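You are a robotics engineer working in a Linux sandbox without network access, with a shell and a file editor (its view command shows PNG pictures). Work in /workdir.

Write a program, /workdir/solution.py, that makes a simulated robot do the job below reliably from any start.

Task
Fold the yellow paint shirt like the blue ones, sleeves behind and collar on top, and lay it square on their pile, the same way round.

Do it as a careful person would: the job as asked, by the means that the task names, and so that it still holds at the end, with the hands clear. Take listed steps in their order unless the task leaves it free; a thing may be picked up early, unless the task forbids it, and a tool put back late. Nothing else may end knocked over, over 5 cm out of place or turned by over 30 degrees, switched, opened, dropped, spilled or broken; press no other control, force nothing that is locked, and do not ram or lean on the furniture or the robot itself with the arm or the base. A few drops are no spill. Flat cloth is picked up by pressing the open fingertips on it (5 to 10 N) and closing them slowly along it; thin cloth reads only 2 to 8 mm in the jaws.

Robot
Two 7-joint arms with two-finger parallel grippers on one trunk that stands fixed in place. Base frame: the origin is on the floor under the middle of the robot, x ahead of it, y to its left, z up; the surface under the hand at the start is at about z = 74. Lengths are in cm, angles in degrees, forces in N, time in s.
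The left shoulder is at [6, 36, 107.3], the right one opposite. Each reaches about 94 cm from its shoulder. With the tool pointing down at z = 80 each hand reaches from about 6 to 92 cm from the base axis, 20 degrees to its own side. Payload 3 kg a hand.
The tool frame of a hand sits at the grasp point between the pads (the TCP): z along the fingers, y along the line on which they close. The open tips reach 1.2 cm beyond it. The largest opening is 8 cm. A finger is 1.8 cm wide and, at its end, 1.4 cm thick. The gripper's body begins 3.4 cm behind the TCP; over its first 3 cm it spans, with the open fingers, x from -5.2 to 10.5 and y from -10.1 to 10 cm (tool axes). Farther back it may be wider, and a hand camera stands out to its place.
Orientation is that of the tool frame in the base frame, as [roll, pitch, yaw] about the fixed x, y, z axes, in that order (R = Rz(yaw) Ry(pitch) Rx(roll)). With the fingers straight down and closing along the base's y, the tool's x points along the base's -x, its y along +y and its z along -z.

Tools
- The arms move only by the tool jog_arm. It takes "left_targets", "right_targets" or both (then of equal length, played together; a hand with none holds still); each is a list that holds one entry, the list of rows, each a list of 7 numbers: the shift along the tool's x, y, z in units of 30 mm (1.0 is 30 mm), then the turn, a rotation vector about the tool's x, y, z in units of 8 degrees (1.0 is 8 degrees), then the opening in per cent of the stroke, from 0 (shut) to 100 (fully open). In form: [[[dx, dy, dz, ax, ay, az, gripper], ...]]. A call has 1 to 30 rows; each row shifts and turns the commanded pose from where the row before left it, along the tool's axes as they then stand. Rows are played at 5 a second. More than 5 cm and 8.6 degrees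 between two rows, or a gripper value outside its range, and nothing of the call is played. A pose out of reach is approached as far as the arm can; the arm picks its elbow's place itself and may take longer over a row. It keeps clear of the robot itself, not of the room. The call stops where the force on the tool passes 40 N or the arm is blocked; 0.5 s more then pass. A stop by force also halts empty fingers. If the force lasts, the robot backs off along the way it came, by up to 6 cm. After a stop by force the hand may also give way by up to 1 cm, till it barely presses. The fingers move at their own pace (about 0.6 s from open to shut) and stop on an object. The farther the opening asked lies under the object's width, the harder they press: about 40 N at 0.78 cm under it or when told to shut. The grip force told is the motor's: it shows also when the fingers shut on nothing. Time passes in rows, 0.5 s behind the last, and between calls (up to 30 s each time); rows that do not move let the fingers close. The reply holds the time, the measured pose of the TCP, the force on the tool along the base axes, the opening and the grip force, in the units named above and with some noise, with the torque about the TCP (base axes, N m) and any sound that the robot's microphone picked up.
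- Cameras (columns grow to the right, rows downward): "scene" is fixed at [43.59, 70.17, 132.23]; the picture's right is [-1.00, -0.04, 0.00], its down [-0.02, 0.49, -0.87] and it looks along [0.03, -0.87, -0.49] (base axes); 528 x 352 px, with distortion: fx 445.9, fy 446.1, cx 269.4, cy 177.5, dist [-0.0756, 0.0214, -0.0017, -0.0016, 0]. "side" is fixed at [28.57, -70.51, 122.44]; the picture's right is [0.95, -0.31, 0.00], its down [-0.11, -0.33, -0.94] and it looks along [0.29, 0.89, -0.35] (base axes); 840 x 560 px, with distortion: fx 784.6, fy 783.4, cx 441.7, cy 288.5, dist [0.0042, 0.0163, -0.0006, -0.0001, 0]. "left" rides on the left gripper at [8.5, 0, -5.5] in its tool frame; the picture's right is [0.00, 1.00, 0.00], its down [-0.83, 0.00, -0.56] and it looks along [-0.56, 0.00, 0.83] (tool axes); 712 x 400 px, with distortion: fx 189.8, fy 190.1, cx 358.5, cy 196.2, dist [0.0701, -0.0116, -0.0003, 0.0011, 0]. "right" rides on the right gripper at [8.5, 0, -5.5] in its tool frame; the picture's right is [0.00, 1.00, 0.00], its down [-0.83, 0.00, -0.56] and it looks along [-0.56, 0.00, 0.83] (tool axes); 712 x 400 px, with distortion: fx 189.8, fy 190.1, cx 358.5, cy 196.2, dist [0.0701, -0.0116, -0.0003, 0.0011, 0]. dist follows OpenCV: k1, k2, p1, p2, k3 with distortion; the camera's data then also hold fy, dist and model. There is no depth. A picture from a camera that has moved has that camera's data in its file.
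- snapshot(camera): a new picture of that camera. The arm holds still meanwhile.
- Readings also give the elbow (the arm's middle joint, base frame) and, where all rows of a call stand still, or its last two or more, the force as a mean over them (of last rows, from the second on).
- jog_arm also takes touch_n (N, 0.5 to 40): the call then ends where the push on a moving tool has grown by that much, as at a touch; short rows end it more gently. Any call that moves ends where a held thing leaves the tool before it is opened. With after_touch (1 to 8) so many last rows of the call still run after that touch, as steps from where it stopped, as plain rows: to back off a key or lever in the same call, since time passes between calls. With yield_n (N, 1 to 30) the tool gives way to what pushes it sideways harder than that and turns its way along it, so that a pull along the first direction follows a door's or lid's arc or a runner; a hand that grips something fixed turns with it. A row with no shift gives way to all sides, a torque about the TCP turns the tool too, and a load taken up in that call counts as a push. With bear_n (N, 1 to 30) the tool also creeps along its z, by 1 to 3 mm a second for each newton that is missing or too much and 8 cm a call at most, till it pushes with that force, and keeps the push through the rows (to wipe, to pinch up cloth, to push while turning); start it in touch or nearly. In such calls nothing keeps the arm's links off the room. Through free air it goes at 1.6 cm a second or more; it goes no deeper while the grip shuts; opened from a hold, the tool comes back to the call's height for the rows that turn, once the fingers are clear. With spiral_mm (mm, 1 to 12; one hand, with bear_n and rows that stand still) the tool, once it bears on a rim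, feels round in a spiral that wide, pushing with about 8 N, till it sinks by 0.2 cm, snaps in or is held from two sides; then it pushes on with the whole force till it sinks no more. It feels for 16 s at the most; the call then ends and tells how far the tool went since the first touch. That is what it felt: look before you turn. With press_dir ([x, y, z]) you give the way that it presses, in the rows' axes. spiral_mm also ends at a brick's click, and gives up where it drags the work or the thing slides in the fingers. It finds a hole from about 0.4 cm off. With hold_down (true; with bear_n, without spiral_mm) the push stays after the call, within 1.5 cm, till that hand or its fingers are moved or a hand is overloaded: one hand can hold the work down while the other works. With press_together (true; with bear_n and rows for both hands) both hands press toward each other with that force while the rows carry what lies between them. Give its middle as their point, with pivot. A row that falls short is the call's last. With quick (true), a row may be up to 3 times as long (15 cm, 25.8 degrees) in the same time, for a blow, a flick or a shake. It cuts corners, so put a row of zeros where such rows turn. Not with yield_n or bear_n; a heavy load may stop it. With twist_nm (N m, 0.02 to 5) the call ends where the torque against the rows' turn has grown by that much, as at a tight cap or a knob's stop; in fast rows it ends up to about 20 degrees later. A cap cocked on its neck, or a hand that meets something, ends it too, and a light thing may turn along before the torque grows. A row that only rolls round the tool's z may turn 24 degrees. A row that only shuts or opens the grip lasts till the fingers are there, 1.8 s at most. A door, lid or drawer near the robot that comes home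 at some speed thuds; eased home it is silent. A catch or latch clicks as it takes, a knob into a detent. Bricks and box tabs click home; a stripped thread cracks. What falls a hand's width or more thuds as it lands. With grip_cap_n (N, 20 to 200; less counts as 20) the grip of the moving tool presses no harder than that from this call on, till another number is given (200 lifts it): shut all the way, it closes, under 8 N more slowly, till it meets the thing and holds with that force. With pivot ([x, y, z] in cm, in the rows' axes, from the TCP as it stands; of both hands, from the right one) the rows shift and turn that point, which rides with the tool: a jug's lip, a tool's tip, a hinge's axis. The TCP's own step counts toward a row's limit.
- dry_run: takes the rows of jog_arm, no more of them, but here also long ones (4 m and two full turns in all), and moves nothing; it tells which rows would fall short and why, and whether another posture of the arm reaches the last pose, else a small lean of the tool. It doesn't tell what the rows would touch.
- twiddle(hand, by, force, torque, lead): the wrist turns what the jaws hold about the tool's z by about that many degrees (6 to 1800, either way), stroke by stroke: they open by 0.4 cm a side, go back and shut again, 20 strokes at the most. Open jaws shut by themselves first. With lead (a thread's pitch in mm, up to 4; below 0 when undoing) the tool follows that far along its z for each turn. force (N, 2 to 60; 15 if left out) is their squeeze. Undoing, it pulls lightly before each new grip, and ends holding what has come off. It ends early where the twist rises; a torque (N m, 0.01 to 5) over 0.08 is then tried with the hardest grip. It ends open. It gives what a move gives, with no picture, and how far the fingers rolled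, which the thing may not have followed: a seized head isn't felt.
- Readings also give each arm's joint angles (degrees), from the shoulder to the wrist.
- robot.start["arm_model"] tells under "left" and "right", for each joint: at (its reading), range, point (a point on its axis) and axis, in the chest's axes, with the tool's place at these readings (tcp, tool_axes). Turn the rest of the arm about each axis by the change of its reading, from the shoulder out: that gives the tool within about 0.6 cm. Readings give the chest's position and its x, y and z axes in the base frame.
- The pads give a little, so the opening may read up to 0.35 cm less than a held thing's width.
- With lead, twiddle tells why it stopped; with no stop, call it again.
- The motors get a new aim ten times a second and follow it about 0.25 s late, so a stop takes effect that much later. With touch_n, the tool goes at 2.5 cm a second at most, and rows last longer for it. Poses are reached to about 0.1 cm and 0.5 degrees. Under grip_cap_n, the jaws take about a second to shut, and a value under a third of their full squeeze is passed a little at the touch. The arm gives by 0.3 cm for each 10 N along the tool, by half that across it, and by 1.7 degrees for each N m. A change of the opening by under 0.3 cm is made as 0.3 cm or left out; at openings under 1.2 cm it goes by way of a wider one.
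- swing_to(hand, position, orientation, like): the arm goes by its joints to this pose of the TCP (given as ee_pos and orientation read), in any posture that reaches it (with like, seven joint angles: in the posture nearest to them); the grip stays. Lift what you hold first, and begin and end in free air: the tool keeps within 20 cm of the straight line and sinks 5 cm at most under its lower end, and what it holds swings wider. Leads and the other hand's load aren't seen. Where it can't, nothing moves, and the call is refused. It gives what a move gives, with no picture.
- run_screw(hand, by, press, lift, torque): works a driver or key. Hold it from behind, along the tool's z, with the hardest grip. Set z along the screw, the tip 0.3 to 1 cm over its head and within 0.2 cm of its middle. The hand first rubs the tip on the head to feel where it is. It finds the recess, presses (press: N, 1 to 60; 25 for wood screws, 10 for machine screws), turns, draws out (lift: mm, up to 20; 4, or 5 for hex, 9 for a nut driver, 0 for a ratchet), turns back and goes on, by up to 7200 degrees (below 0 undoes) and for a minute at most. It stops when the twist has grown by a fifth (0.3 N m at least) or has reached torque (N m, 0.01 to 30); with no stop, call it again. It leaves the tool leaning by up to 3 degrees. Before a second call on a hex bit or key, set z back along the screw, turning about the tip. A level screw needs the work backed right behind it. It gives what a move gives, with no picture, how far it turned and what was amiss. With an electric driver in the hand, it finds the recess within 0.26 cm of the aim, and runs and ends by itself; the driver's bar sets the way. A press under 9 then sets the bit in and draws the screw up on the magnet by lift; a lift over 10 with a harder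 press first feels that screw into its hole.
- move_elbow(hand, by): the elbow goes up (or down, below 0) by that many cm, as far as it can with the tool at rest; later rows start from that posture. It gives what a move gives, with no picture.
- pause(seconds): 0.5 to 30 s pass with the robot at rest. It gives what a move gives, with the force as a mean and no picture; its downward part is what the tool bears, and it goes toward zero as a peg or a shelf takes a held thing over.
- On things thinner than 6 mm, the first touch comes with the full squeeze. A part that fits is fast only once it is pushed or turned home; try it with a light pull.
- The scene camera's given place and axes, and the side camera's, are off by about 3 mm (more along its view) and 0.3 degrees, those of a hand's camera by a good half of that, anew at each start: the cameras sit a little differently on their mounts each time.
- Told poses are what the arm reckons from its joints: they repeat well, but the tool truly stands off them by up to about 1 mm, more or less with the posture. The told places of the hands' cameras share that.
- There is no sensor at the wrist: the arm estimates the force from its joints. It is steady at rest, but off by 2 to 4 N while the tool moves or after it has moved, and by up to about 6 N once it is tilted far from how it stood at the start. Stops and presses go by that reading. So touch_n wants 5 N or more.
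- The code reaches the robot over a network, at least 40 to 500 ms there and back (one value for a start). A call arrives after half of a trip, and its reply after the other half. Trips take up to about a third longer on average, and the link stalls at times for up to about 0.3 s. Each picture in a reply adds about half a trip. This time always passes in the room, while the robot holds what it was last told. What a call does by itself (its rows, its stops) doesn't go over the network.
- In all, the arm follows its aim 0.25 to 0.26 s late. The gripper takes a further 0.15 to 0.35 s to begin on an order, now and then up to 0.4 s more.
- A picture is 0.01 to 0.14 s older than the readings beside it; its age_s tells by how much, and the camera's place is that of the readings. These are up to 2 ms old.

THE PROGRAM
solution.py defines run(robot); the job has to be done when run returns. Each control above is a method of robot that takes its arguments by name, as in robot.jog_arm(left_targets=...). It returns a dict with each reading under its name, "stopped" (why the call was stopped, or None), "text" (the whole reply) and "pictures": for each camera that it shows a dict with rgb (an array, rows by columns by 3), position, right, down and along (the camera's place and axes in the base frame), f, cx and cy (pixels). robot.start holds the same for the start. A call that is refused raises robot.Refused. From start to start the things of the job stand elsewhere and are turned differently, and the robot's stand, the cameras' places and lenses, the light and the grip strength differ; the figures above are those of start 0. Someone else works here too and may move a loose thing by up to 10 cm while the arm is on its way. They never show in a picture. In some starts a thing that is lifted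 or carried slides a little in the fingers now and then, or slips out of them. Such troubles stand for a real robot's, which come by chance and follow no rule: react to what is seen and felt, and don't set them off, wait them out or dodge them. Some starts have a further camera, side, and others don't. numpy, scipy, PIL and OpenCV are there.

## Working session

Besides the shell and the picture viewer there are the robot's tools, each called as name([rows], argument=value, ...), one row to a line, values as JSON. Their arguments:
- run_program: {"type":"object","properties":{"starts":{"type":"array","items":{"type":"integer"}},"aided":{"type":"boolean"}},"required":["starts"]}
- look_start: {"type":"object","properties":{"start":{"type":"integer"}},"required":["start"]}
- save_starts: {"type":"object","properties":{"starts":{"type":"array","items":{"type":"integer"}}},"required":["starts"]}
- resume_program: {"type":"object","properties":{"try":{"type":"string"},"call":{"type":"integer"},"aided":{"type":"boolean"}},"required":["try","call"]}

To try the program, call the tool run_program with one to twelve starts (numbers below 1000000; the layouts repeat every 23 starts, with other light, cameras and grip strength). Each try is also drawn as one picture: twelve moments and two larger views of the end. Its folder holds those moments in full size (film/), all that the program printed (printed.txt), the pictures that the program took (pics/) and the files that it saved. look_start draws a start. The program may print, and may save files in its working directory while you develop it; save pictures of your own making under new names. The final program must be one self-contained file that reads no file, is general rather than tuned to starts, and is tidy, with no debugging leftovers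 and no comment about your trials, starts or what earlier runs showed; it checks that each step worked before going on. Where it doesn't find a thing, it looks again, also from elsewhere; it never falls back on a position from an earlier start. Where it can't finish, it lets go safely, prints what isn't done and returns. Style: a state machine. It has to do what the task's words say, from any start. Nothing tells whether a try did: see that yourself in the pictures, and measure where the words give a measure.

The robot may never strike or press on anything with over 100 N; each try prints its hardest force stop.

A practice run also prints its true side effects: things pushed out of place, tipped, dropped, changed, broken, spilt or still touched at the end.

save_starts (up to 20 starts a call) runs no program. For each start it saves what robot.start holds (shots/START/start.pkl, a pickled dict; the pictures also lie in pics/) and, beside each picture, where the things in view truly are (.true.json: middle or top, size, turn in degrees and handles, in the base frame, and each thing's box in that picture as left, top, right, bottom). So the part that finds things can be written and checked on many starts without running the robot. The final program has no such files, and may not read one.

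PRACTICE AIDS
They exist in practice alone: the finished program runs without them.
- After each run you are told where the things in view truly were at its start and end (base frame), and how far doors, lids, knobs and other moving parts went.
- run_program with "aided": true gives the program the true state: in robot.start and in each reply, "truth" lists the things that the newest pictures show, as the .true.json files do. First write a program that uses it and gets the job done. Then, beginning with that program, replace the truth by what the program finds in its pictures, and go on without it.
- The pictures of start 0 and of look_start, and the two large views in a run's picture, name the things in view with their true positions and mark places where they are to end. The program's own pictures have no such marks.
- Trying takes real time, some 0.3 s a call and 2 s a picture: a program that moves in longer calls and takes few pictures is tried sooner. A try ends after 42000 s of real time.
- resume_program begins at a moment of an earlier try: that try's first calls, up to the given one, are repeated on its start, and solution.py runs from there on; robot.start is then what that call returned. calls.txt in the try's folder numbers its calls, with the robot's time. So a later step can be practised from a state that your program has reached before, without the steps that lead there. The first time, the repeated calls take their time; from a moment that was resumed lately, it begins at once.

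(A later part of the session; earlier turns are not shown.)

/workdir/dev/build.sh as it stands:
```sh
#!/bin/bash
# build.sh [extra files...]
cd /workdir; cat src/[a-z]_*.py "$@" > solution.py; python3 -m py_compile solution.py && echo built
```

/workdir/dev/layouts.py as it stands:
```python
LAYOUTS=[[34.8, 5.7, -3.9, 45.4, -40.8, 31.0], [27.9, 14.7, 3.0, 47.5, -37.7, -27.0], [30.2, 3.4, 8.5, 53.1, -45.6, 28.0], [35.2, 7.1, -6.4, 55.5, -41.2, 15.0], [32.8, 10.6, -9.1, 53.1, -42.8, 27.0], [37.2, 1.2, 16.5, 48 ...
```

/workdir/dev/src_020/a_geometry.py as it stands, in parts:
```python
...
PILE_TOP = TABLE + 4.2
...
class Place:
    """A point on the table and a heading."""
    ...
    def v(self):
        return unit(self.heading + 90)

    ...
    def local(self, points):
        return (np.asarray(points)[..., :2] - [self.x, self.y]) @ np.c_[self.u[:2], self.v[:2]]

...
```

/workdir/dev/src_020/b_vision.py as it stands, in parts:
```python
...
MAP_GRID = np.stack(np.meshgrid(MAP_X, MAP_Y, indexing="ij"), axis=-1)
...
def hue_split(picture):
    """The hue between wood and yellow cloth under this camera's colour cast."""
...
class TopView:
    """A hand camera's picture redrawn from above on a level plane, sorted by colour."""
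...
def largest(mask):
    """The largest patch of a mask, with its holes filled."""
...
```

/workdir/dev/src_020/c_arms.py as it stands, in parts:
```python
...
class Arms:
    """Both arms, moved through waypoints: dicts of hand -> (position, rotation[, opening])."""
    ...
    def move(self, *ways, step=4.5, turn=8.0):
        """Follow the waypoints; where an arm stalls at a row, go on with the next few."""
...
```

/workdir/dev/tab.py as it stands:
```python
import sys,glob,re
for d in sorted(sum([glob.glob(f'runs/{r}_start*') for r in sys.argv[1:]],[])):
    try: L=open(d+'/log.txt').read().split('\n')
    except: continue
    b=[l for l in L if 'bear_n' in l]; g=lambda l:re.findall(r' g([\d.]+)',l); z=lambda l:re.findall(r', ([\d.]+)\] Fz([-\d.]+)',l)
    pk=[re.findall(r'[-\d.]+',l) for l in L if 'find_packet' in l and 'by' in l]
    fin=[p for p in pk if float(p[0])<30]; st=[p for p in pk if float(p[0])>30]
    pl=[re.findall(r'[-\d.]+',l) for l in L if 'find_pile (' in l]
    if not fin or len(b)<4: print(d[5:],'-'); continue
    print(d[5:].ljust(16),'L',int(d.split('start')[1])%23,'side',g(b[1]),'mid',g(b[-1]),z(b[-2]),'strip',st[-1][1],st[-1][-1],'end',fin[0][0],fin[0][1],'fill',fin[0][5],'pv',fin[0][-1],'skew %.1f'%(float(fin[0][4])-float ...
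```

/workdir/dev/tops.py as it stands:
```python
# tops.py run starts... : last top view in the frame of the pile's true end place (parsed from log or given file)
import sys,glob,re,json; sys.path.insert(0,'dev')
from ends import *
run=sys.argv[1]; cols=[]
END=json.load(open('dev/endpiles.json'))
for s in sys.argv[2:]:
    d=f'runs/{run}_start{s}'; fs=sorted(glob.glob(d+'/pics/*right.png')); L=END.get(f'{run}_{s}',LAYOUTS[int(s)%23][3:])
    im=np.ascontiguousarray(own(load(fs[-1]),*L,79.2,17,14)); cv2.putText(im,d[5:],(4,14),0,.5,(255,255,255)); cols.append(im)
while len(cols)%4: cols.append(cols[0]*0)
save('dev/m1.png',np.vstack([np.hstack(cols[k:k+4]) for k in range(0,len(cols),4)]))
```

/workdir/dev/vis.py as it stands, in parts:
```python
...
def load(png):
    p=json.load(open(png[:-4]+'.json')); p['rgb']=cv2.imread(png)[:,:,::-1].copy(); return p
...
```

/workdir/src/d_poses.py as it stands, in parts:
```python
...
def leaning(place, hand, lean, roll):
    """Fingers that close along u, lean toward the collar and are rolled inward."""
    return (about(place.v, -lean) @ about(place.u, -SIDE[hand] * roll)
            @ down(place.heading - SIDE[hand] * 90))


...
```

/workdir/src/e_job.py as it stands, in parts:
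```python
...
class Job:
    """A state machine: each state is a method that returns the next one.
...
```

```bash
cd /workdir && python3 - <<'E'
import json
d=json.load(open('dev/endpiles.json')); d['021_1164']=[53.2,-46.7,-19]; json.dump(d,open('dev/endpiles.json','w'))
E
python3 dev/meas.py '021_*'; python3 dev/tab.py 021; python3 dev/tops.py 021 241 2311 1164 2310 2320 2302 2304 2306 2308 2309 2312 2313; for s in 2304 2306 2308 2309; do echo == $s; grep -E "find_packet|bear_n" runs/021_start$s/log.txt | cut -c1-150; done; for s in 2312 2313; do echo == $s; grep -E "find_pile" runs/021_start$s/log.txt | cut -c1-150; done
```

```text
021_start1164     L14 size 23.0 x 19.0  fold w 17.2 shoulder w 19.0 skew  4.5 worst edge 0.7 fill 0.97  edges near/right/far/left [0.5 0.7 0.5 0.7]
021_start2302     L2  size 22.3 x 19.9  fold w 17.2 shoulder w 19.9 skew -0.5 worst edge 0.8 fill 0.96  edges near/right/far/left [ 0.6 -0.8  0.   0.2]
021_start2304     L4  size 22.2 x 19.8  fold w 17.6 shoulder w 19.8 skew -0.5 worst edge 0.5 fill 0.96  edges near/right/far/left [ 0.2 -0.4 -0.5  0.4]
021_start2306     L6  size 22.5 x 20.4  fold w 17.3 shoulder w 20.4 skew  2.5 worst edge 1.5 fill 0.94  edges near/right/far/left [-0.1  0.  -0.5  1.5]
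021_start2308     L8  size 21.8 x 22.2  fold w 18.8 shoulder w 22.2 skew  0.0 worst edge 2.3 fill 0.90  edges near/right/far/left [ 0.9 -1.  -0.2  2.3]
021_start2309     L9  size 22.4 x 20.2  fold w 18.4 shoulder w 19.9 skew  1.5 worst edge 1.1 fill 0.97  edges near/right/far/left [-0.7 -0.2 -1.1  1.1]
021_start2310     L10 size 22.4 x 19.4  fold w 17.4 shoulder w 19.4 skew  2.5 worst edge 0.4 fill 0.97  edges near/right/far/left [ 0.4 -0.  -0.2  0.4]
021_start2311     L11 size 22.1 x 19.4  fold w 17.8 shoulder w 19.4 skew  0.0 worst edge 0.7 fill 0.97  edges near/right/far/left [ 0.1 -0.6 -0.7 -0. ]
021_start2312     L12 size 22.6 x 19.9  fold w 17.7 shoulder w 19.9 skew -0.5 worst edge 1.2 fill 0.96  edges near/right/far/left [ 0.2  0.1 -0.1  1.2]
021_start2313     L13 size 22.6 x 19.0  fold w 17.0 shoulder w 19.0 skew  0.5 worst edge 1.0 fill 0.97  edges near/right/far/left [1.  0.1 0.7 0.2]
021_start2320     L20 size 22.8 x 20.8  fold w 17.8 shoulder w 20.8 skew -1.0 worst edge 1.5 fill 0.94  edges near/right/far/left [ 0.4 -1.5  0.3  0.4]
021_start241      L11 size 22.7 x 19.4  fold w 17.1 shoulder w 19.4 skew  0.0 worst edge 0.4 fill 0.96  edges near/right/far/left [ 0.4 -0.2  0.2  0.3]
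mean [22.45 19.95 17.6  19.93  0.75  1.01  0.96] sd [0.3  0.86 0.53 0.86 1.59 0.54 0.02]
021_start1164    L 14 side ['0.37', '0.37'] mid ['0.79', '0.64'] [('75.9', '7.3'), ('75.9', '3.8')] strip 17.1 0. end 22.1 18.2 fill 0.96 pv 0.1 skew 1.6
021_start2302    L 2 side ['0.35', '0.38'] mid ['0.8', '0.74'] [('75.8', '6.9'), ('75.9', '4.8')] strip 17.3 0.4 end 21.5 19.1 fill 0.96 pv 0.7 skew 2.7
021_start2304    L 4 side ['0.35', '0.35'] mid ['0.81', '0.7'] [('75.8', '6.6'), ('75.8', '8.1')] strip 18.5 0.4 end 21.2 18.9 fill 0.96 pv 0.6 skew 1.0
021_start2306    L 6 side ['0.39', '0.35'] mid ['0.86', '0.74'] [('75.8', '7.3'), ('75.9', '3.2')] strip 17.5 0.5 end 21.5 19.4 fill 0.94 pv -0.4 skew -2.5
021_start2308    L 8 side ['0.39', '0.36'] mid ['0.75', '0.66'] [('75.9', '3.6'), ('75.8', '8.0')] strip 18.7 2.6 end 21.1 21.3 fill 0.91 pv 3.1 skew 1.0
021_start2309    L 9 side ['0.33', '0.41'] mid ['0.93', '0.96'] [('75.8', '4.3'), ('75.9', '3.3')] strip 18.8 1.2 end 22.0 19.5 fill 0.96 pv 0.7 skew 1.0
021_start2310    L 10 side ['0.4', '0.43'] mid ['0.84', '0.84'] [('75.9', '4.3'), ('75.8', '5.5')] strip 17.3 0.5 end 21.6 18.4 fill 0.98 pv 0.5 skew -0.2
021_start2311    L 11 side ['0.36', '0.43'] mid ['0.82', '0.84'] [('75.8', '5.6'), ('75.8', '4.8')] strip 17.5 0.3 end 21.5 18.6 fill 0.97 pv 0.4 skew -1.1
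021_start2312    L 12 side ['0.41', '0.41'] mid ['0.89', '0.7'] [('76.0', '3.9'), ('75.8', '6.2')] strip 17.7 0.4 end 22.0 19.0 fill 0.96 pv 0.4 skew 0.2
021_start2313    L 13 side ['0.35', '0.35'] mid ['0.66', '0.8'] [('76.0', '4.6'), ('75.8', '5.5')] strip 17.7 -0.6 end 22.1 18.3 fill 0.97 pv -0.3 skew 1.4
021_start2320    L 20 side ['0.37', '0.44'] mid ['0.74', '0.74'] [('76.2', '4.3'), ('75.8', '7.0')] strip 18.2 0.4 end 22.1 19.9 fill 0.95 pv -0.2 skew -6.3
021_start241     L 11 side ['0.31', '0.35'] mid ['0.82', '0.7'] [('76.0', '3.5'), ('75.8', '6.6')] strip 17.7 0.3 end 22.0 18.6 fill 0.96 pv -0.2 skew -0.8
== 2304
  [5] 9.3 bear_n=7.5  | l [73.0, 12.4, 75.4] Fz7.5 g4.0 | r [36.1, 18.8, 75.4] Fz6.9 g4.0
  [6] 17.8 bear_n=7.5  | l [73.0, 12.3, 75.4] Fz7.2 g0.35 | r [36.1, 18.8, 75.4] Fz9.5 g0.35
   > find_packet 43.1 by 17.8 cm at (52.0, 15.0) at 2.0 degrees fill 1.00 print 105 [7.  0.4]
  [20] 44.9 bear_n=7.5  | l [50.7, 21.0, 75.8] Fz6.3 g7.19 | r [51.1, 8.9, 75.8] Fz7.7 g7.19
  [21] 53.5 bear_n=7.5  | l [50.7, 20.9, 75.8] Fz7.5 g0.87 | r [51.2, 9.0, 75.8] Fz7.7 g0.87
  [22] 57.2 bear_n=7.5  | l [50.8, 20.9, 75.8] Fz8.0 g7.19 | r [51.2, 9.0, 75.8] Fz7.9 g7.19
   > find_packet 41.3 by 18.5 cm at (51.9, 15.4) at 0.0 degrees fill 0.98 print 99 [6.6 0.4]
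  [32] 69.7 bear_n=7.5  | l [51.6, 21.4, 75.8] Fz6.6 g7.22 | r [51.7, 9.4, 75.8] Fz8.1 g7.25
  [33] 74.5 bear_n=7.5  | l [51.7, 21.3, 75.8] Fz7.1 g0.81 | r [51.8, 9.4, 75.8] Fz7.8 g0.7
   > find_packet 21.2 by 18.9 cm at (52.8, -43.1) at 27.7 degrees fill 0.96 print 110 [-3.   0.6]
== 2306
  [8] 12.4 bear_n=7.5  | l [66.3, 8.2, 75.5] Fz7.2 g4.02 | r [28.8, 9.7, 75.5] Fz7.5 g4.02
  [9] 28.9 bear_n=7.5  | l [66.3, 8.1, 75.5] Fz8.0 g0.39 | r [28.8, 9.7, 75.5] Fz7.3 g0.35
   > find_packet 43.3 by 17.4 cm at (51.7, 15.0) at 1.5 degrees fill 1.00 print 101 [7.  0.5]
  [23] 58.0 bear_n=7.5  | l [50.4, 20.9, 75.8] Fz7.2 g7.22 | r [50.7, 8.9, 75.9] Fz5.3 g7.22
  [24] 66.7 bear_n=7.5  | l [50.5, 20.8, 75.8] Fz7.9 g0.86 | r [50.8, 9.1, 75.8] Fz8.0 g0.62
  [25] 69.6 bear_n=7.5  | l [50.5, 20.8, 75.8] Fz7.3 g7.18 | r [50.8, 9.0, 75.8] Fz7.1 g7.18
   > find_packet 41.8 by 17.5 cm at (51.8, 15.1) at 1.5 degrees fill 0.99 print 96 [6.6 0.5]
  [35] 83.0 bear_n=7.5  | l [51.1, 21.2, 75.8] Fz7.3 g7.22 | r [51.5, 9.0, 75.9] Fz3.2 g7.22
  [36] 90.3 bear_n=7.5  | l [51.2, 21.0, 75.8] Fz6.4 g0.86 | r [51.6, 9.1, 75.9] Fz7.5 g0.74
   > find_packet 21.5 by 19.4 cm at (43.2, -42.3) at -4.6 degrees fill 0.94 print 110 [-3.  -0.4]
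== 2308
  [8] 13.5 bear_n=7.5  | l [73.6, 10.4, 75.5] Fz7.7 g4.02 | r [36.6, 17.1, 75.5] Fz7.3 g4.02
  [9] 20.5 bear_n=7.5  | l [73.7, 10.4, 75.5] Fz6.7 g0.39 | r [36.6, 17.2, 75.5] Fz7.7 g0.36
   > find_packet 43.1 by 17.7 cm at (52.0, 14.9) at 0.5 degrees fill 1.00 print 102 [6.7 1.1]
  [22] 54.3 bear_n=7.5  | l [69.9, 22.3, 75.6] Fz6.1 g3.96 | r [32.4, 22.2, 75.7] Fz7.4 g4.08
  [23] 61.4 bear_n=7.5  | l [70.0, 22.3, 75.6] Fz7.7 g0.84 | r [32.4, 22.1, 75.7] Fz7.4 g0.81
   > find_packet 42.9 by 18.5 cm at (51.6, 15.2) at 1.0 degrees fill 1.00 print 103 [6.7 2. ]
  [36] 94.9 bear_n=7.5  | l [69.5, 23.2, 75.6] Fz6.5 g3.99 | r [32.1, 22.5, 75.6] Fz6.8 g4.02
  [37] 107.2 bear_n=7.5  | l [69.5, 23.1, 75.6] Fz6.6 g0.84 | r [32.1, 22.5, 75.6] Fz7.9 g0.36
   > find_packet 42.8 by 18.7 cm at (51.7, 15.0) at 1.0 degrees fill 0.99 print 102 [6.7 2.6]
  [51] 140.8 bear_n=7.5  | l [50.6, 21.1, 75.9] Fz3.6 g7.08 | r [50.9, 9.0, 75.8] Fz8.0 g7.08
  [52] 149.2 bear_n=7.5  | l [50.6, 21.1, 75.8] Fz8.2 g0.75 | r [50.8, 9.2, 75.8] Fz8.1 g0.66
   > find_packet 21.1 by 21.3 cm at (53.1, -41.3) at 0.2 degrees fill 0.91 print 109 [-2.8  3.1]
== 2309
  [5] 10.1 bear_n=7.5  | l [74.6, 14.9, 75.4] Fz5.2 g4.0 | r [39.2, 27.6, 75.5] Fz7.4 g4.0
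  [6] 13.1 bear_n=7.5  | l [74.6, 14.8, 75.5] Fz7.4 g0.33 | r [39.2, 27.6, 75.5] Fz9.5 g0.41
   > find_packet 43.5 by 17.3 cm at (51.9, 14.6) at 3.0 degrees fill 1.00 print 99 [7.  0.2]
  [19] 44.9 bear_n=7.5  | l [69.3, 22.6, 75.6] Fz7.5 g4.0 | r [31.8, 20.7, 75.6] Fz5.9 g4.0
  [20] 47.6 bear_n=7.5  | l [69.4, 22.4, 75.6] Fz6.7 g0.41 | r [31.8, 20.7, 75.6] Fz6.0 g0.7
   > find_packet 43.2 by 18.8 cm at (51.8, 15.3) at 2.0 degrees fill 0.99 print 96 [6.9 1.2]
  [34] 75.4 bear_n=7.5  | l [50.4, 21.2, 75.8] Fz4.3 g7.22 | r [50.8, 9.1, 75.9] Fz3.3 g7.18
  [35] 77.7 bear_n=7.5  | l [50.5, 21.2, 75.8] Fz6.9 g0.93 | r [50.9, 9.3, 75.8] Fz6.5 g0.96
   > find_packet 22.0 by 19.5 cm at (46.6, -37.5) at 1.3 degrees fill 0.96 print 113 [-2.3  0.7]
== 2312
   > find_pile (45.3, -36.3) at -11.9 degrees 0.36
   > find_pile (45.2, -36.5) at -10.2 degrees 0.91
   > find_pile (45.3, -36.4) at -9.7 degrees 0.84
   > find_pile (45.3, -36.3) at -9.1 degrees 0.74
== 2313
   > find_pile (51.7, -38.3) at 4.1 degrees 0.56
   > find_pile (51.7, -38.4) at 0.3 degrees 0.91
   > find_pile (51.5, -38.5) at 1.6 degrees 0.23
   > find_pile (51.6, -38.6) at 2.5 degrees 0.40
   > find_pile (51.4, -38.2) at 2.7 degrees 0.75
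```

View /workdir/dev/m1.png

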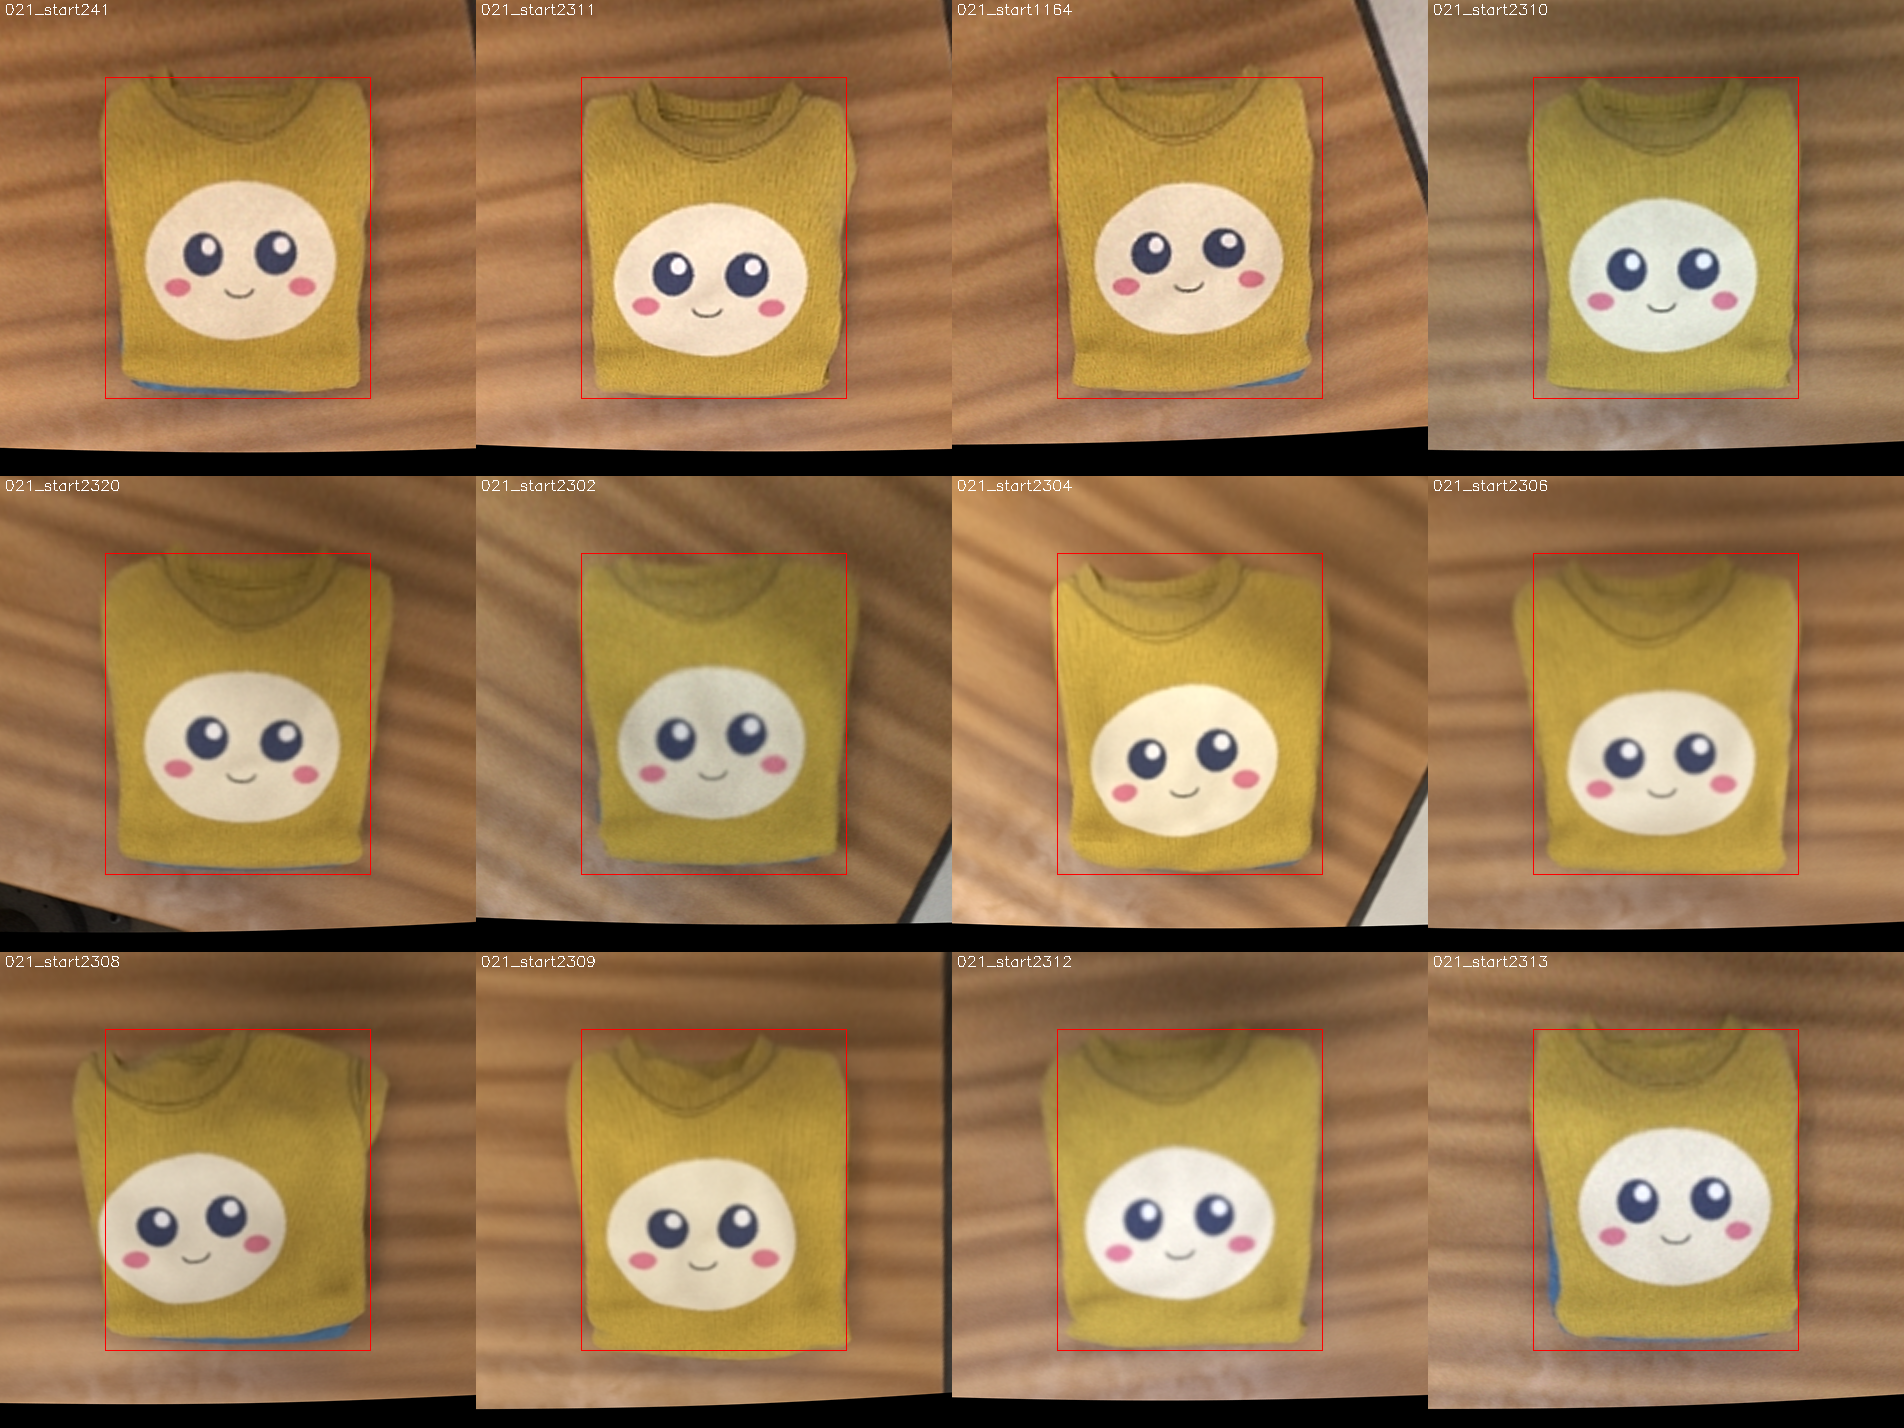

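```bash
cd /workdir && sed -n 36,41p runs/020_start1164/calls.txt && cat > dev/e21.py <<'E'

def run(robot):
    job=Job(robot) if 'left' in robot.start.get('pictures',{}) else None
    A=Arms(robot); f=open('log.txt','w'); pile=Place(57.3,-35.1,-15.6)
    def meas(tag):
        A.move({'right':(pile.at(0,0,PILE_TOP+27),leaning(pile,'right',0,0))})
        p=robot.snapshot(camera='right')['pictures']['right']; v=TopView(p,hue_split(p) or 36.5,79.5)
        q=pile.local(MAP_GRID[largest(v.yellow)]); print(tag,np.round([*q.min(0),*q.max(0)],1),np.round(np.ptp(q,axis=0),1),file=f,flush=True)
    meas('before')
    for side,roll in ((-1,15),(1,-15)):
        R=leaning(pile,'right',0,roll)
        at=lambda v,z:{'right':(pile.at(6.5,side*v,z),R,40)}
        for depth in (9.6,8.4):
            A.move(at(14,90)); A.move(at(14,80),step=2.5); A.move(at(depth,80),step=0.7); print(A.reading['right_ft_force'],file=f)
            A.move(at(14,80.5),step=1.5); A.move(at(14,92))
            meas(f'{side} {depth}')
E
dev/build.sh dev/e21.py
```

```text
36 84.2 s jog_arm
37 85.8 s jog_arm
38 88.8 s jog_arm
39 89.0 s snapshot
40 89.2 s snapshot
41 89.4 s snapshot
built
```

resume_program(try="020_start1164", call=38, aided=true)

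```text
start 1164: the program ran to its end; ended at 135 s after 30 calls; force stops 0; side effects: shirt pile was pushed out of place; picture: runs/022_start1164/film.png
truly, at the start (base frame, cm): yellow paint shirt middle [52.3, 2.6, 74.2], its own corners (two of the hem, then the upper outer ends) [[29.4, 19.7, 74.2], [28.9, -13.6, 74.2], [63.4, -22.8, 74.3], [64.2, 27.6, 74.3]], the middle of its top edge [72.6, 2.3, 74.2], 100% lying open; folded blue paint shirt middle [54.1, -46.3, 77.1], turned -107.0 degrees; folded blue paint shirt middle [55.1, -46.2, 75.0], turned -109.0 degrees
truly, at the end (base frame, cm): yellow paint shirt middle [57.3, -35.0, 79.6], its own corners (two of the hem, then the upper outer ends) [[65.2, -33.8, 79.2], [63.1, -37.5, 78.8], [63.0, -33.9, 79.7], [64.6, -38.2, 78.3]], the middle of its top edge [68.1, -39.9, 77.7], 29% lying open; folded blue paint shirt middle [57.2, -35.0, 77.1], turned -104.0 degrees; folded blue paint shirt middle [58.0, -35.4, 75.0], turned -105.0 degrees
truly, parts that move: door lever turns from 0 (shut) to 40 (open) degrees: -0 at the start, -0 to -0 on the way, -0 at the end
```

```bash
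cd /workdir && ls runs | tail -30 && cat runs/022_start1164/log.txt | tail -40; ls runs/022_start1164 runs/022_start1164/pics; cat dev/e21.py
```

```text
018_start14
018_start15
018_start38
019_start14
019_start15
020_start1150
020_start1151
020_start1153
020_start1155
020_start1157
020_start1164
020_start1165
020_start1167
020_start1169
020_start1171
020_start460014
020_start460015
021_start1164
021_start2302
021_start2304
021_start2306
021_start2308
021_start2309
021_start2310
021_start2311
021_start2312
021_start2313
021_start2320
021_start241
022_start1164
before [-10.9 -10.7  12.2  11.2] [23.1 21.9]
[1.7, 0.3, -0.2]
-1 9.6 [-10.9 -10.3  12.1  11.2] [23.  21.6]
[1.1, 0.1, 1.4]
-1 8.4 [-10.9 -10.1  12.1  11.2] [23.  21.3]
[1.5, 1.7, 1.7]
1 9.6 [-10.9 -10.1  12.2  10.7] [23.  20.8]
[0.8, 3.2, 3.0]
1 8.4 [-10.8 -10.1  12.3  10.1] [23.2 20.3]
runs/022_start1164:
calls.txt
film
film.png
log.txt
pics
printed.txt
solution.py

runs/022_start1164/pics:
055_right.json
055_right.png
064_right.json
064_right.png
072_right.json
072_right.png
081_right.json
081_right.png
090_right.json
090_right.png

def run(robot):
    job=Job(robot) if 'left' in robot.start.get('pictures',{}) else None
    A=Arms(robot); f=open('log.txt','w'); pile=Place(57.3,-35.1,-15.6)
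    def meas(tag):
        A.move({'right':(pile.at(0,0,PILE_TOP+27),leaning(pile,'right',0,0))})
        p=robot.snapshot(camera='right')['pictures']['right']; v=TopView(p,hue_split(p) or 36.5,79.5)
        q=pile.local(MAP_GRID[largest(v.yellow)]); print(tag,np.round([*q.min(0),*q.max(0)],1),np.round(np.ptp(q,axis=0),1),file=f,flush=True)
    meas('before')
    for side,roll in ((-1,15),(1,-15)):
        R=leaning(pile,'right',0,roll)
        at=lambda v,z:{'right':(pile.at(6.5,side*v,z),R,40)}
        for depth in (9.6,8.4):
            A.move(at(14,90)); A.move(at(14,80),step=2.5); A.move(at(depth,80),step=0.7); print(A.reading['right_ft_force'],file=f)
            A.move(at(14,80.5),step=1.5); A.move(at(14,92))
            meas(f'{side} {depth}')
```

```bash
cd /workdir && wc -l src/*.py && cat src/a_geometry.py src/b_vision.py
```

```text
  103 src/a_geometry.py
  243 src/b_vision.py
  102 src/c_arms.py
   92 src/d_poses.py
  319 src/e_job.py
  859 total
"""Fold the yellow shirt like the blue ones and lay it on their pile.

Both hands pinch the left fold line, lay the shirt face down and roll it back,
which puts both sleeves behind.  They then pinch the strip across its middle,
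so that it hangs folded in half, and lay it on the pile, collar first.
Lengths are in cm and angles in degrees.  In a shirt's own frame, u runs from
the hem (or the fold) to the collar and v to the left.
"""
from contextlib import suppress
from dataclasses import dataclass

import cv2
import numpy as np
from scipy.ndimage import map_coordinates
from scipy.spatial.transform import Rotation

HANDS = ("left", "right")
UP = np.array([0.0, 0.0, 1.0])
TABLE = 74.0


def mirrored(half):
    """A symmetric outline, anticlockwise, from its left half."""
    half = np.array(half, float)
    return np.vstack([half * [1, -1], half[-2::-1]])


def ellipse(u, along, across):
    t = np.linspace(0, 2 * np.pi, 24, endpoint=False)
    return np.c_[u + along * np.cos(t), across * np.sin(t)]


# The open shirt, from the middle of its hem.
SHIRT = mirrored([(0, 16.6), (26, 16.6), (24.7, 20.3), (33.6, 25.7),
                  (40.6, 14), (44.6, 5.5), (43.4, 0)])
SHIRT_LENGTH = 44.6
PRINT_U = 28.4
# A folded shirt of the pile, from its middle.
FOLDED = mirrored([(-11.2, 7.8), (-9.5, 9.2), (8.6, 9.0), (11.1, 5.2), (10.2, 0)])
FOLDED_PRINT_U = -4.8
FOLDED_SIZE = (22.9, 18.9)
PILE_TOP = TABLE + 4.2


# ---------------------------------------------------------------- geometry

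def unit(angle):
    return np.array([np.cos(np.radians(angle)), np.sin(np.radians(angle)), 0.0])


def about(axis, angle):
    return Rotation.from_rotvec(np.radians(angle) * np.asarray(axis)).as_matrix()


def down(yaw):
    """Fingers down; at yaw 0 they close along y and the camera is behind them."""
    return about(UP, yaw) @ np.diag([-1.0, 1.0, -1.0])


def wrap(angle):
    return (angle + 180) % 360 - 180


@dataclass
class Place:
    """A point on the table and a heading."""
    x: float
    y: float
    heading: float

    @property
    def u(self):
        return unit(self.heading)

    @property
    def v(self):
        return unit(self.heading + 90)

    @property
    def pose(self):
        return np.array([[self.x, self.y, self.heading]])

    def at(self, u, v, z=0.0):
        return np.array([self.x, self.y, z]) + u * self.u + v * self.v

    def moved(self, u, v, turn=0.0):
        return Place(*self.at(u, v)[:2], self.heading + turn)

    def local(self, points):
        return (np.asarray(points)[..., :2] - [self.x, self.y]) @ np.c_[self.u[:2], self.v[:2]]

    def halfway_to(self, other):
        return Place((self.x + other.x) / 2, (self.y + other.y) / 2,
                     self.heading + wrap(other.heading - self.heading) / 2)

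    def differs(self, other, shift, turn):
        return (np.hypot(self.x - other.x, self.y - other.y) > shift
                or abs(wrap(self.heading - other.heading)) > turn)

    def __str__(self):
        return f"({self.x:.1f}, {self.y:.1f}) at {self.heading:.1f} degrees"


# ---------------------------------------------------------------- vision

CELL = 0.25
MAP_X = np.arange(10, 95, CELL)
MAP_Y = np.arange(-85, 65, CELL)
MAP_GRID = np.stack(np.meshgrid(MAP_X, MAP_Y, indexing="ij"), axis=-1)


def hsv_of(rgb):
    return cv2.split(cv2.cvtColor(rgb.astype(np.float32) / 255, cv2.COLOR_RGB2HSV))


def hue_split(picture):
    """The hue between wood and yellow cloth under this camera's colour cast."""
    hue, saturation, value = hsv_of(cv2.GaussianBlur(picture["rgb"], (0, 0), 1.5))
    warm = hue[(saturation > 0.35) & (value > 0.2) & (hue > 15) & (hue < 65)]
    if warm.size < 2000:
        return None
    split = np.mean(np.percentile(warm, [5, 95]))
    for _ in range(10):
        wood, cloth = warm[warm <= split], warm[warm > split]
        if min(wood.size, cloth.size) < 500:
            return None
        wood, cloth = np.median(wood), np.median(cloth)
        split = (wood + cloth) / 2
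    return split if cloth > 1.3 * wood else None


class TopView:
    """A hand camera's picture redrawn from above on a level plane, sorted by colour."""

    def __init__(self, picture, split, z):
        self.eye, self.z = np.asarray(picture["position"], float), z
        ray = np.dstack([MAP_GRID, np.full(MAP_GRID.shape[:2], z)]) - self.eye
        depth = np.maximum(ray @ picture["along"], 1e-3)
        x, y = ray @ picture["right"] / depth, ray @ picture["down"] / depth
        x, y = np.clip(x, -3, 3), np.clip(y, -3, 3)
        k1, k2, p1, p2, k3 = picture.get("dist", np.zeros(5))
        r2 = x * x + y * y
        gain = 1 + r2 * (k1 + r2 * (k2 + r2 * k3))
        col = picture["cx"] + picture["f"] * (x * gain + 2 * p1 * x * y + p2 * (r2 + 2 * x * x))
        row = picture["cy"] + picture.get("fy", picture["f"]) * (
            y * gain + p1 * (r2 + 2 * y * y) + 2 * p2 * x * y)
        rows, cols = picture["rgb"].shape[:2]
        gripper = (y > 0.62) | ((y > 0.22) & (np.abs(x) < 0.25 + 1.5 * y))
        self.seen = (r2 < 3.5) & ~gripper & (col > 1) & (col < cols - 2) & (row > 1) & (row < rows - 2)
        self.rgb = cv2.remap(cv2.GaussianBlur(picture["rgb"], (0, 0), 0.7),
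                             np.where(self.seen, col, -9).astype(np.float32),
                             np.where(self.seen, row, -9).astype(np.float32), cv2.INTER_LINEAR)
        hue, saturation, value = hsv_of(self.rgb)
        lit = self.seen & (value > 0.1)
        self.yellow = lit & (saturation > 0.4) & (hue > split) & (hue < 75)
        self.wood = lit & (saturation > 0.3) & (hue > 12) & (hue <= split)
        self.blue = self.seen & (value > 0.05) & (saturation > 0.22) & (hue > 170) & (hue < 235)
        self.pale = self.seen & (saturation < 0.33) & (value > 0.35) & ~self.wood & ~self.blue


def largest(mask):
    """The largest patch of a mask, with its holes filled."""
    mask = cv2.morphologyEx(mask.astype(np.uint8), cv2.MORPH_OPEN, np.ones((3, 3), np.uint8))
    contours, _ = cv2.findContours(mask, cv2.RETR_EXTERNAL, cv2.CHAIN_APPROX_NONE)
    patch = np.zeros_like(mask)
    if contours:
        cv2.drawContours(patch, [max(contours, key=cv2.contourArea)], 0, 1, cv2.FILLED)
    return patch > 0


def area(mask):
    return np.count_nonzero(mask) * CELL ** 2


def placed(outline, poses):
    """An outline at many poses (x, y, heading): an array of poses by points by 2."""
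    turn = np.radians(poses[:, 2:3])
    c, s = np.cos(turn), np.sin(turn)
    return np.stack([poses[:, :1] + c * outline[:, 0] - s * outline[:, 1],
                     poses[:, 1:2] + s * outline[:, 0] + c * outline[:, 1]], axis=-1)


def densified(outline, spacing=1.0):
    ends = np.roll(outline, -1, axis=0)
    return np.vstack([np.linspace(a, b, int(np.ceil(np.linalg.norm(b - a) / spacing)), endpoint=False)
                      for a, b in zip(outline, ends)])


class Evidence:
    """A signed map that can be summed inside outlines, by Green's theorem."""

    def __init__(self, weights):
        weights = cv2.GaussianBlur(weights.astype(np.float32), (0, 0), 1.0)
        self.running = (np.cumsum(weights, axis=0) - weights / 2) * CELL

    def inside(self, outlines):
        step = np.roll(outlines, -1, axis=1) - outlines
        cells = (outlines + step / 2 - [MAP_X[0], MAP_Y[0]]) / CELL
        sums = map_coordinates(self.running, np.moveaxis(cells, -1, 0), order=1, mode="nearest")
        return (sums * step[..., 1]).sum(axis=1)


def best_place(score, guesses):
    """Climb from the best few guesses to the pose with the highest score."""
    moves = np.stack(np.meshgrid(*[(0, -1, 1)] * 3), axis=-1).reshape(-1, 3) * [1, 1, 2.5]
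    found = []
    for pose in guesses[np.argsort(-score(guesses))[:4]]:
        for size in (2, 1, 0.5, 0.25, 0.12, 0.06):
            for _ in range(12):
                scores = score(pose + size * moves)
                if scores.argmax() == 0:
                    break
                pose = pose + size * moves[scores.argmax()]
        found.append((scores.max(), *pose))
    _, x, y, heading = max(found)
    return Place(x, y, wrap(heading))


def guesses_round(mask, middle_u):
    """Poses of any heading that put a thing's middle near the middle of a mask."""
    x, y = MAP_GRID[mask].mean(axis=0)
    shifts = (-6, -3, 0, 3, 6)
    return np.array([[x + dx - middle_u * unit(a)[0], y + dy - middle_u * unit(a)[1], a]
                     for a in range(-180, 180, 10) for dx in shifts for dy in shifts])


def mask_of(outline, place):
    points = placed(outline, place.pose)[0]
    cells = (points - [MAP_X[0], MAP_Y[0]]) / CELL
    mask = np.zeros(MAP_GRID.shape[:2], np.uint8)
    cv2.fillPoly(mask, [np.round(cells[:, ::-1] * 16).astype(np.int32)], 1, shift=4)
    return mask > 0


def cloth_votes(views):
    """Above 0 where the views show yellow cloth, below 0 where they show table or pile."""
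    return sum(v.yellow.astype(float) - v.wood - v.blue for v in views)


def cloth_score(votes, outline):
    """A function that tells, for many poses of an outline, the area of cloth less that of table in it."""
    evidence, outline = Evidence(np.clip(votes, -1, 1)), densified(outline)
    return lambda poses: evidence.inside(placed(outline, poses))


def lies_at(views, outline, place):
    """Whether the cloth shows in this outline, and fits no place nearby clearly better."""
    score = cloth_score(cloth_votes(views), outline)
    here, best = score(place.pose), score(best_place(score, place.pose).pose)
    return here[0] > 200 and best[0] - here[0] < 100


def find_shirt(views):
    """Where the open shirt lies, and how well it fills its outline (0 to 1)."""
    votes = cloth_votes(views)
    cloth = largest(votes > 0)
    if area(cloth) < 300:
        return None, 0.0
    place = best_place(cloth_score(votes, SHIRT), guesses_round(cloth, 23))
    model = mask_of(SHIRT, place)
    wrong = area(model & (votes < 0)) + area(cloth & ~model)
    return place, area(cloth & model) / (area(cloth & model) + wrong)


def find_pile(views, near=None):
    """Where the pile's top shirt lies, and which share of it shows (0 to 1)."""
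    blue = largest(np.any([v.blue for v in views], axis=0))
    if area(blue) < 60:
        return None, 0.0
    rim, emblem = densified(FOLDED, 0.7), ellipse(FOLDED_PRINT_U, 5.1, 6.6)
    cues = []
    for view in views:
        top = view.blue | (view.pale & filled_hull(blue))
        cues.append((view, Evidence(top.astype(float) - view.wood - 0.5 * (view.pale & ~top)),
                     Evidence((view.pale & top).astype(float) - view.blue)))

    def on_plane(view, points, z):
        return view.eye[:2] + (points - view.eye[:2]) * (view.eye[2] - view.z) / (view.eye[2] - z)

    def score(poses):
        edge, total = placed(rim, poses), 0.0
        along = np.roll(edge, -1, axis=1) - np.roll(edge, 1, axis=1)
        for view, body, white in cues:
            facing = ((view.eye[:2] - edge) * along[..., ::-1] * [1, -1]).sum(axis=-1) > 0
            shape = np.where(facing[..., None], on_plane(view, edge, TABLE + 0.6),
                             on_plane(view, edge, PILE_TOP - 1.2))
            total += body.inside(shape)
            total += white.inside(on_plane(view, placed(emblem, poses), PILE_TOP - 0.4))
        return total

    guesses = guesses_round(blue, 0)
    if near is not None:
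        guesses = guesses[np.abs(wrap(guesses[:, 2] - near.heading)) < 45]
    place = best_place(score, guesses)
    model = mask_of(FOLDED, place)
    shown = np.any([v.blue | v.pale for v in views], axis=0) & filled_hull(blue)
    return place, area(shown & model) / area(model)


def filled_hull(mask):
    hull = np.zeros(mask.shape, np.uint8)
    cv2.fillConvexPoly(hull, cv2.convexHull(cv2.findNonZero(mask.astype(np.uint8))), 1)
    return hull > 0


@dataclass
class Packet:
    """The shirt when partly or wholly folded: its frame is at its middle."""
    place: Place
    length: float
    width: float
    fill: float
    print_at: np.ndarray
    print_area: float

    @property
    def outline(self):
        return np.array([(-1, -1), (1, -1), (1, 1), (-1, 1)]) * [self.length / 2, self.width / 2]

    def __str__(self):
        return f"{self.length:.1f} by {self.width:.1f} cm at {self.place}"


def find_packet(views, heading):
    """The folded cloth's outline, with its long axis near the given heading."""
    votes = cloth_votes(views)
    mask = largest(cv2.morphologyEx((votes > 0).astype(np.uint8), cv2.MORPH_CLOSE,
                                    np.ones((5, 5), np.uint8)))
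    if area(mask) < 150:
        return None
    mask |= filled_hull(mask) & (votes == 0)
    points = MAP_GRID[mask]

    def bounds(angle):
        return np.percentile(Place(0, 0, angle).local(points[::3]), [0.7, 99.3], axis=0)

    heading = min(heading + np.arange(-30, 30.1, 3), key=lambda a: np.prod(np.ptp(bounds(a), axis=0)))
    heading = min(heading + np.arange(-3, 3.1, 0.5), key=lambda a: np.prod(np.ptp(bounds(a), axis=0)))
    low, high = bounds(heading)
    length, width = (high - low) / 0.986
    place = Place(0, 0, heading).moved(*(low + high) / 2)
    white = largest(mask & (votes <= 0) & np.any([v.pale for v in views], axis=0))
    print_at = place.local(MAP_GRID[white]).mean(axis=0) if white.any() else np.zeros(2)
    return Packet(place, length, width, area(mask) / (length * width), print_at, area(white))
```

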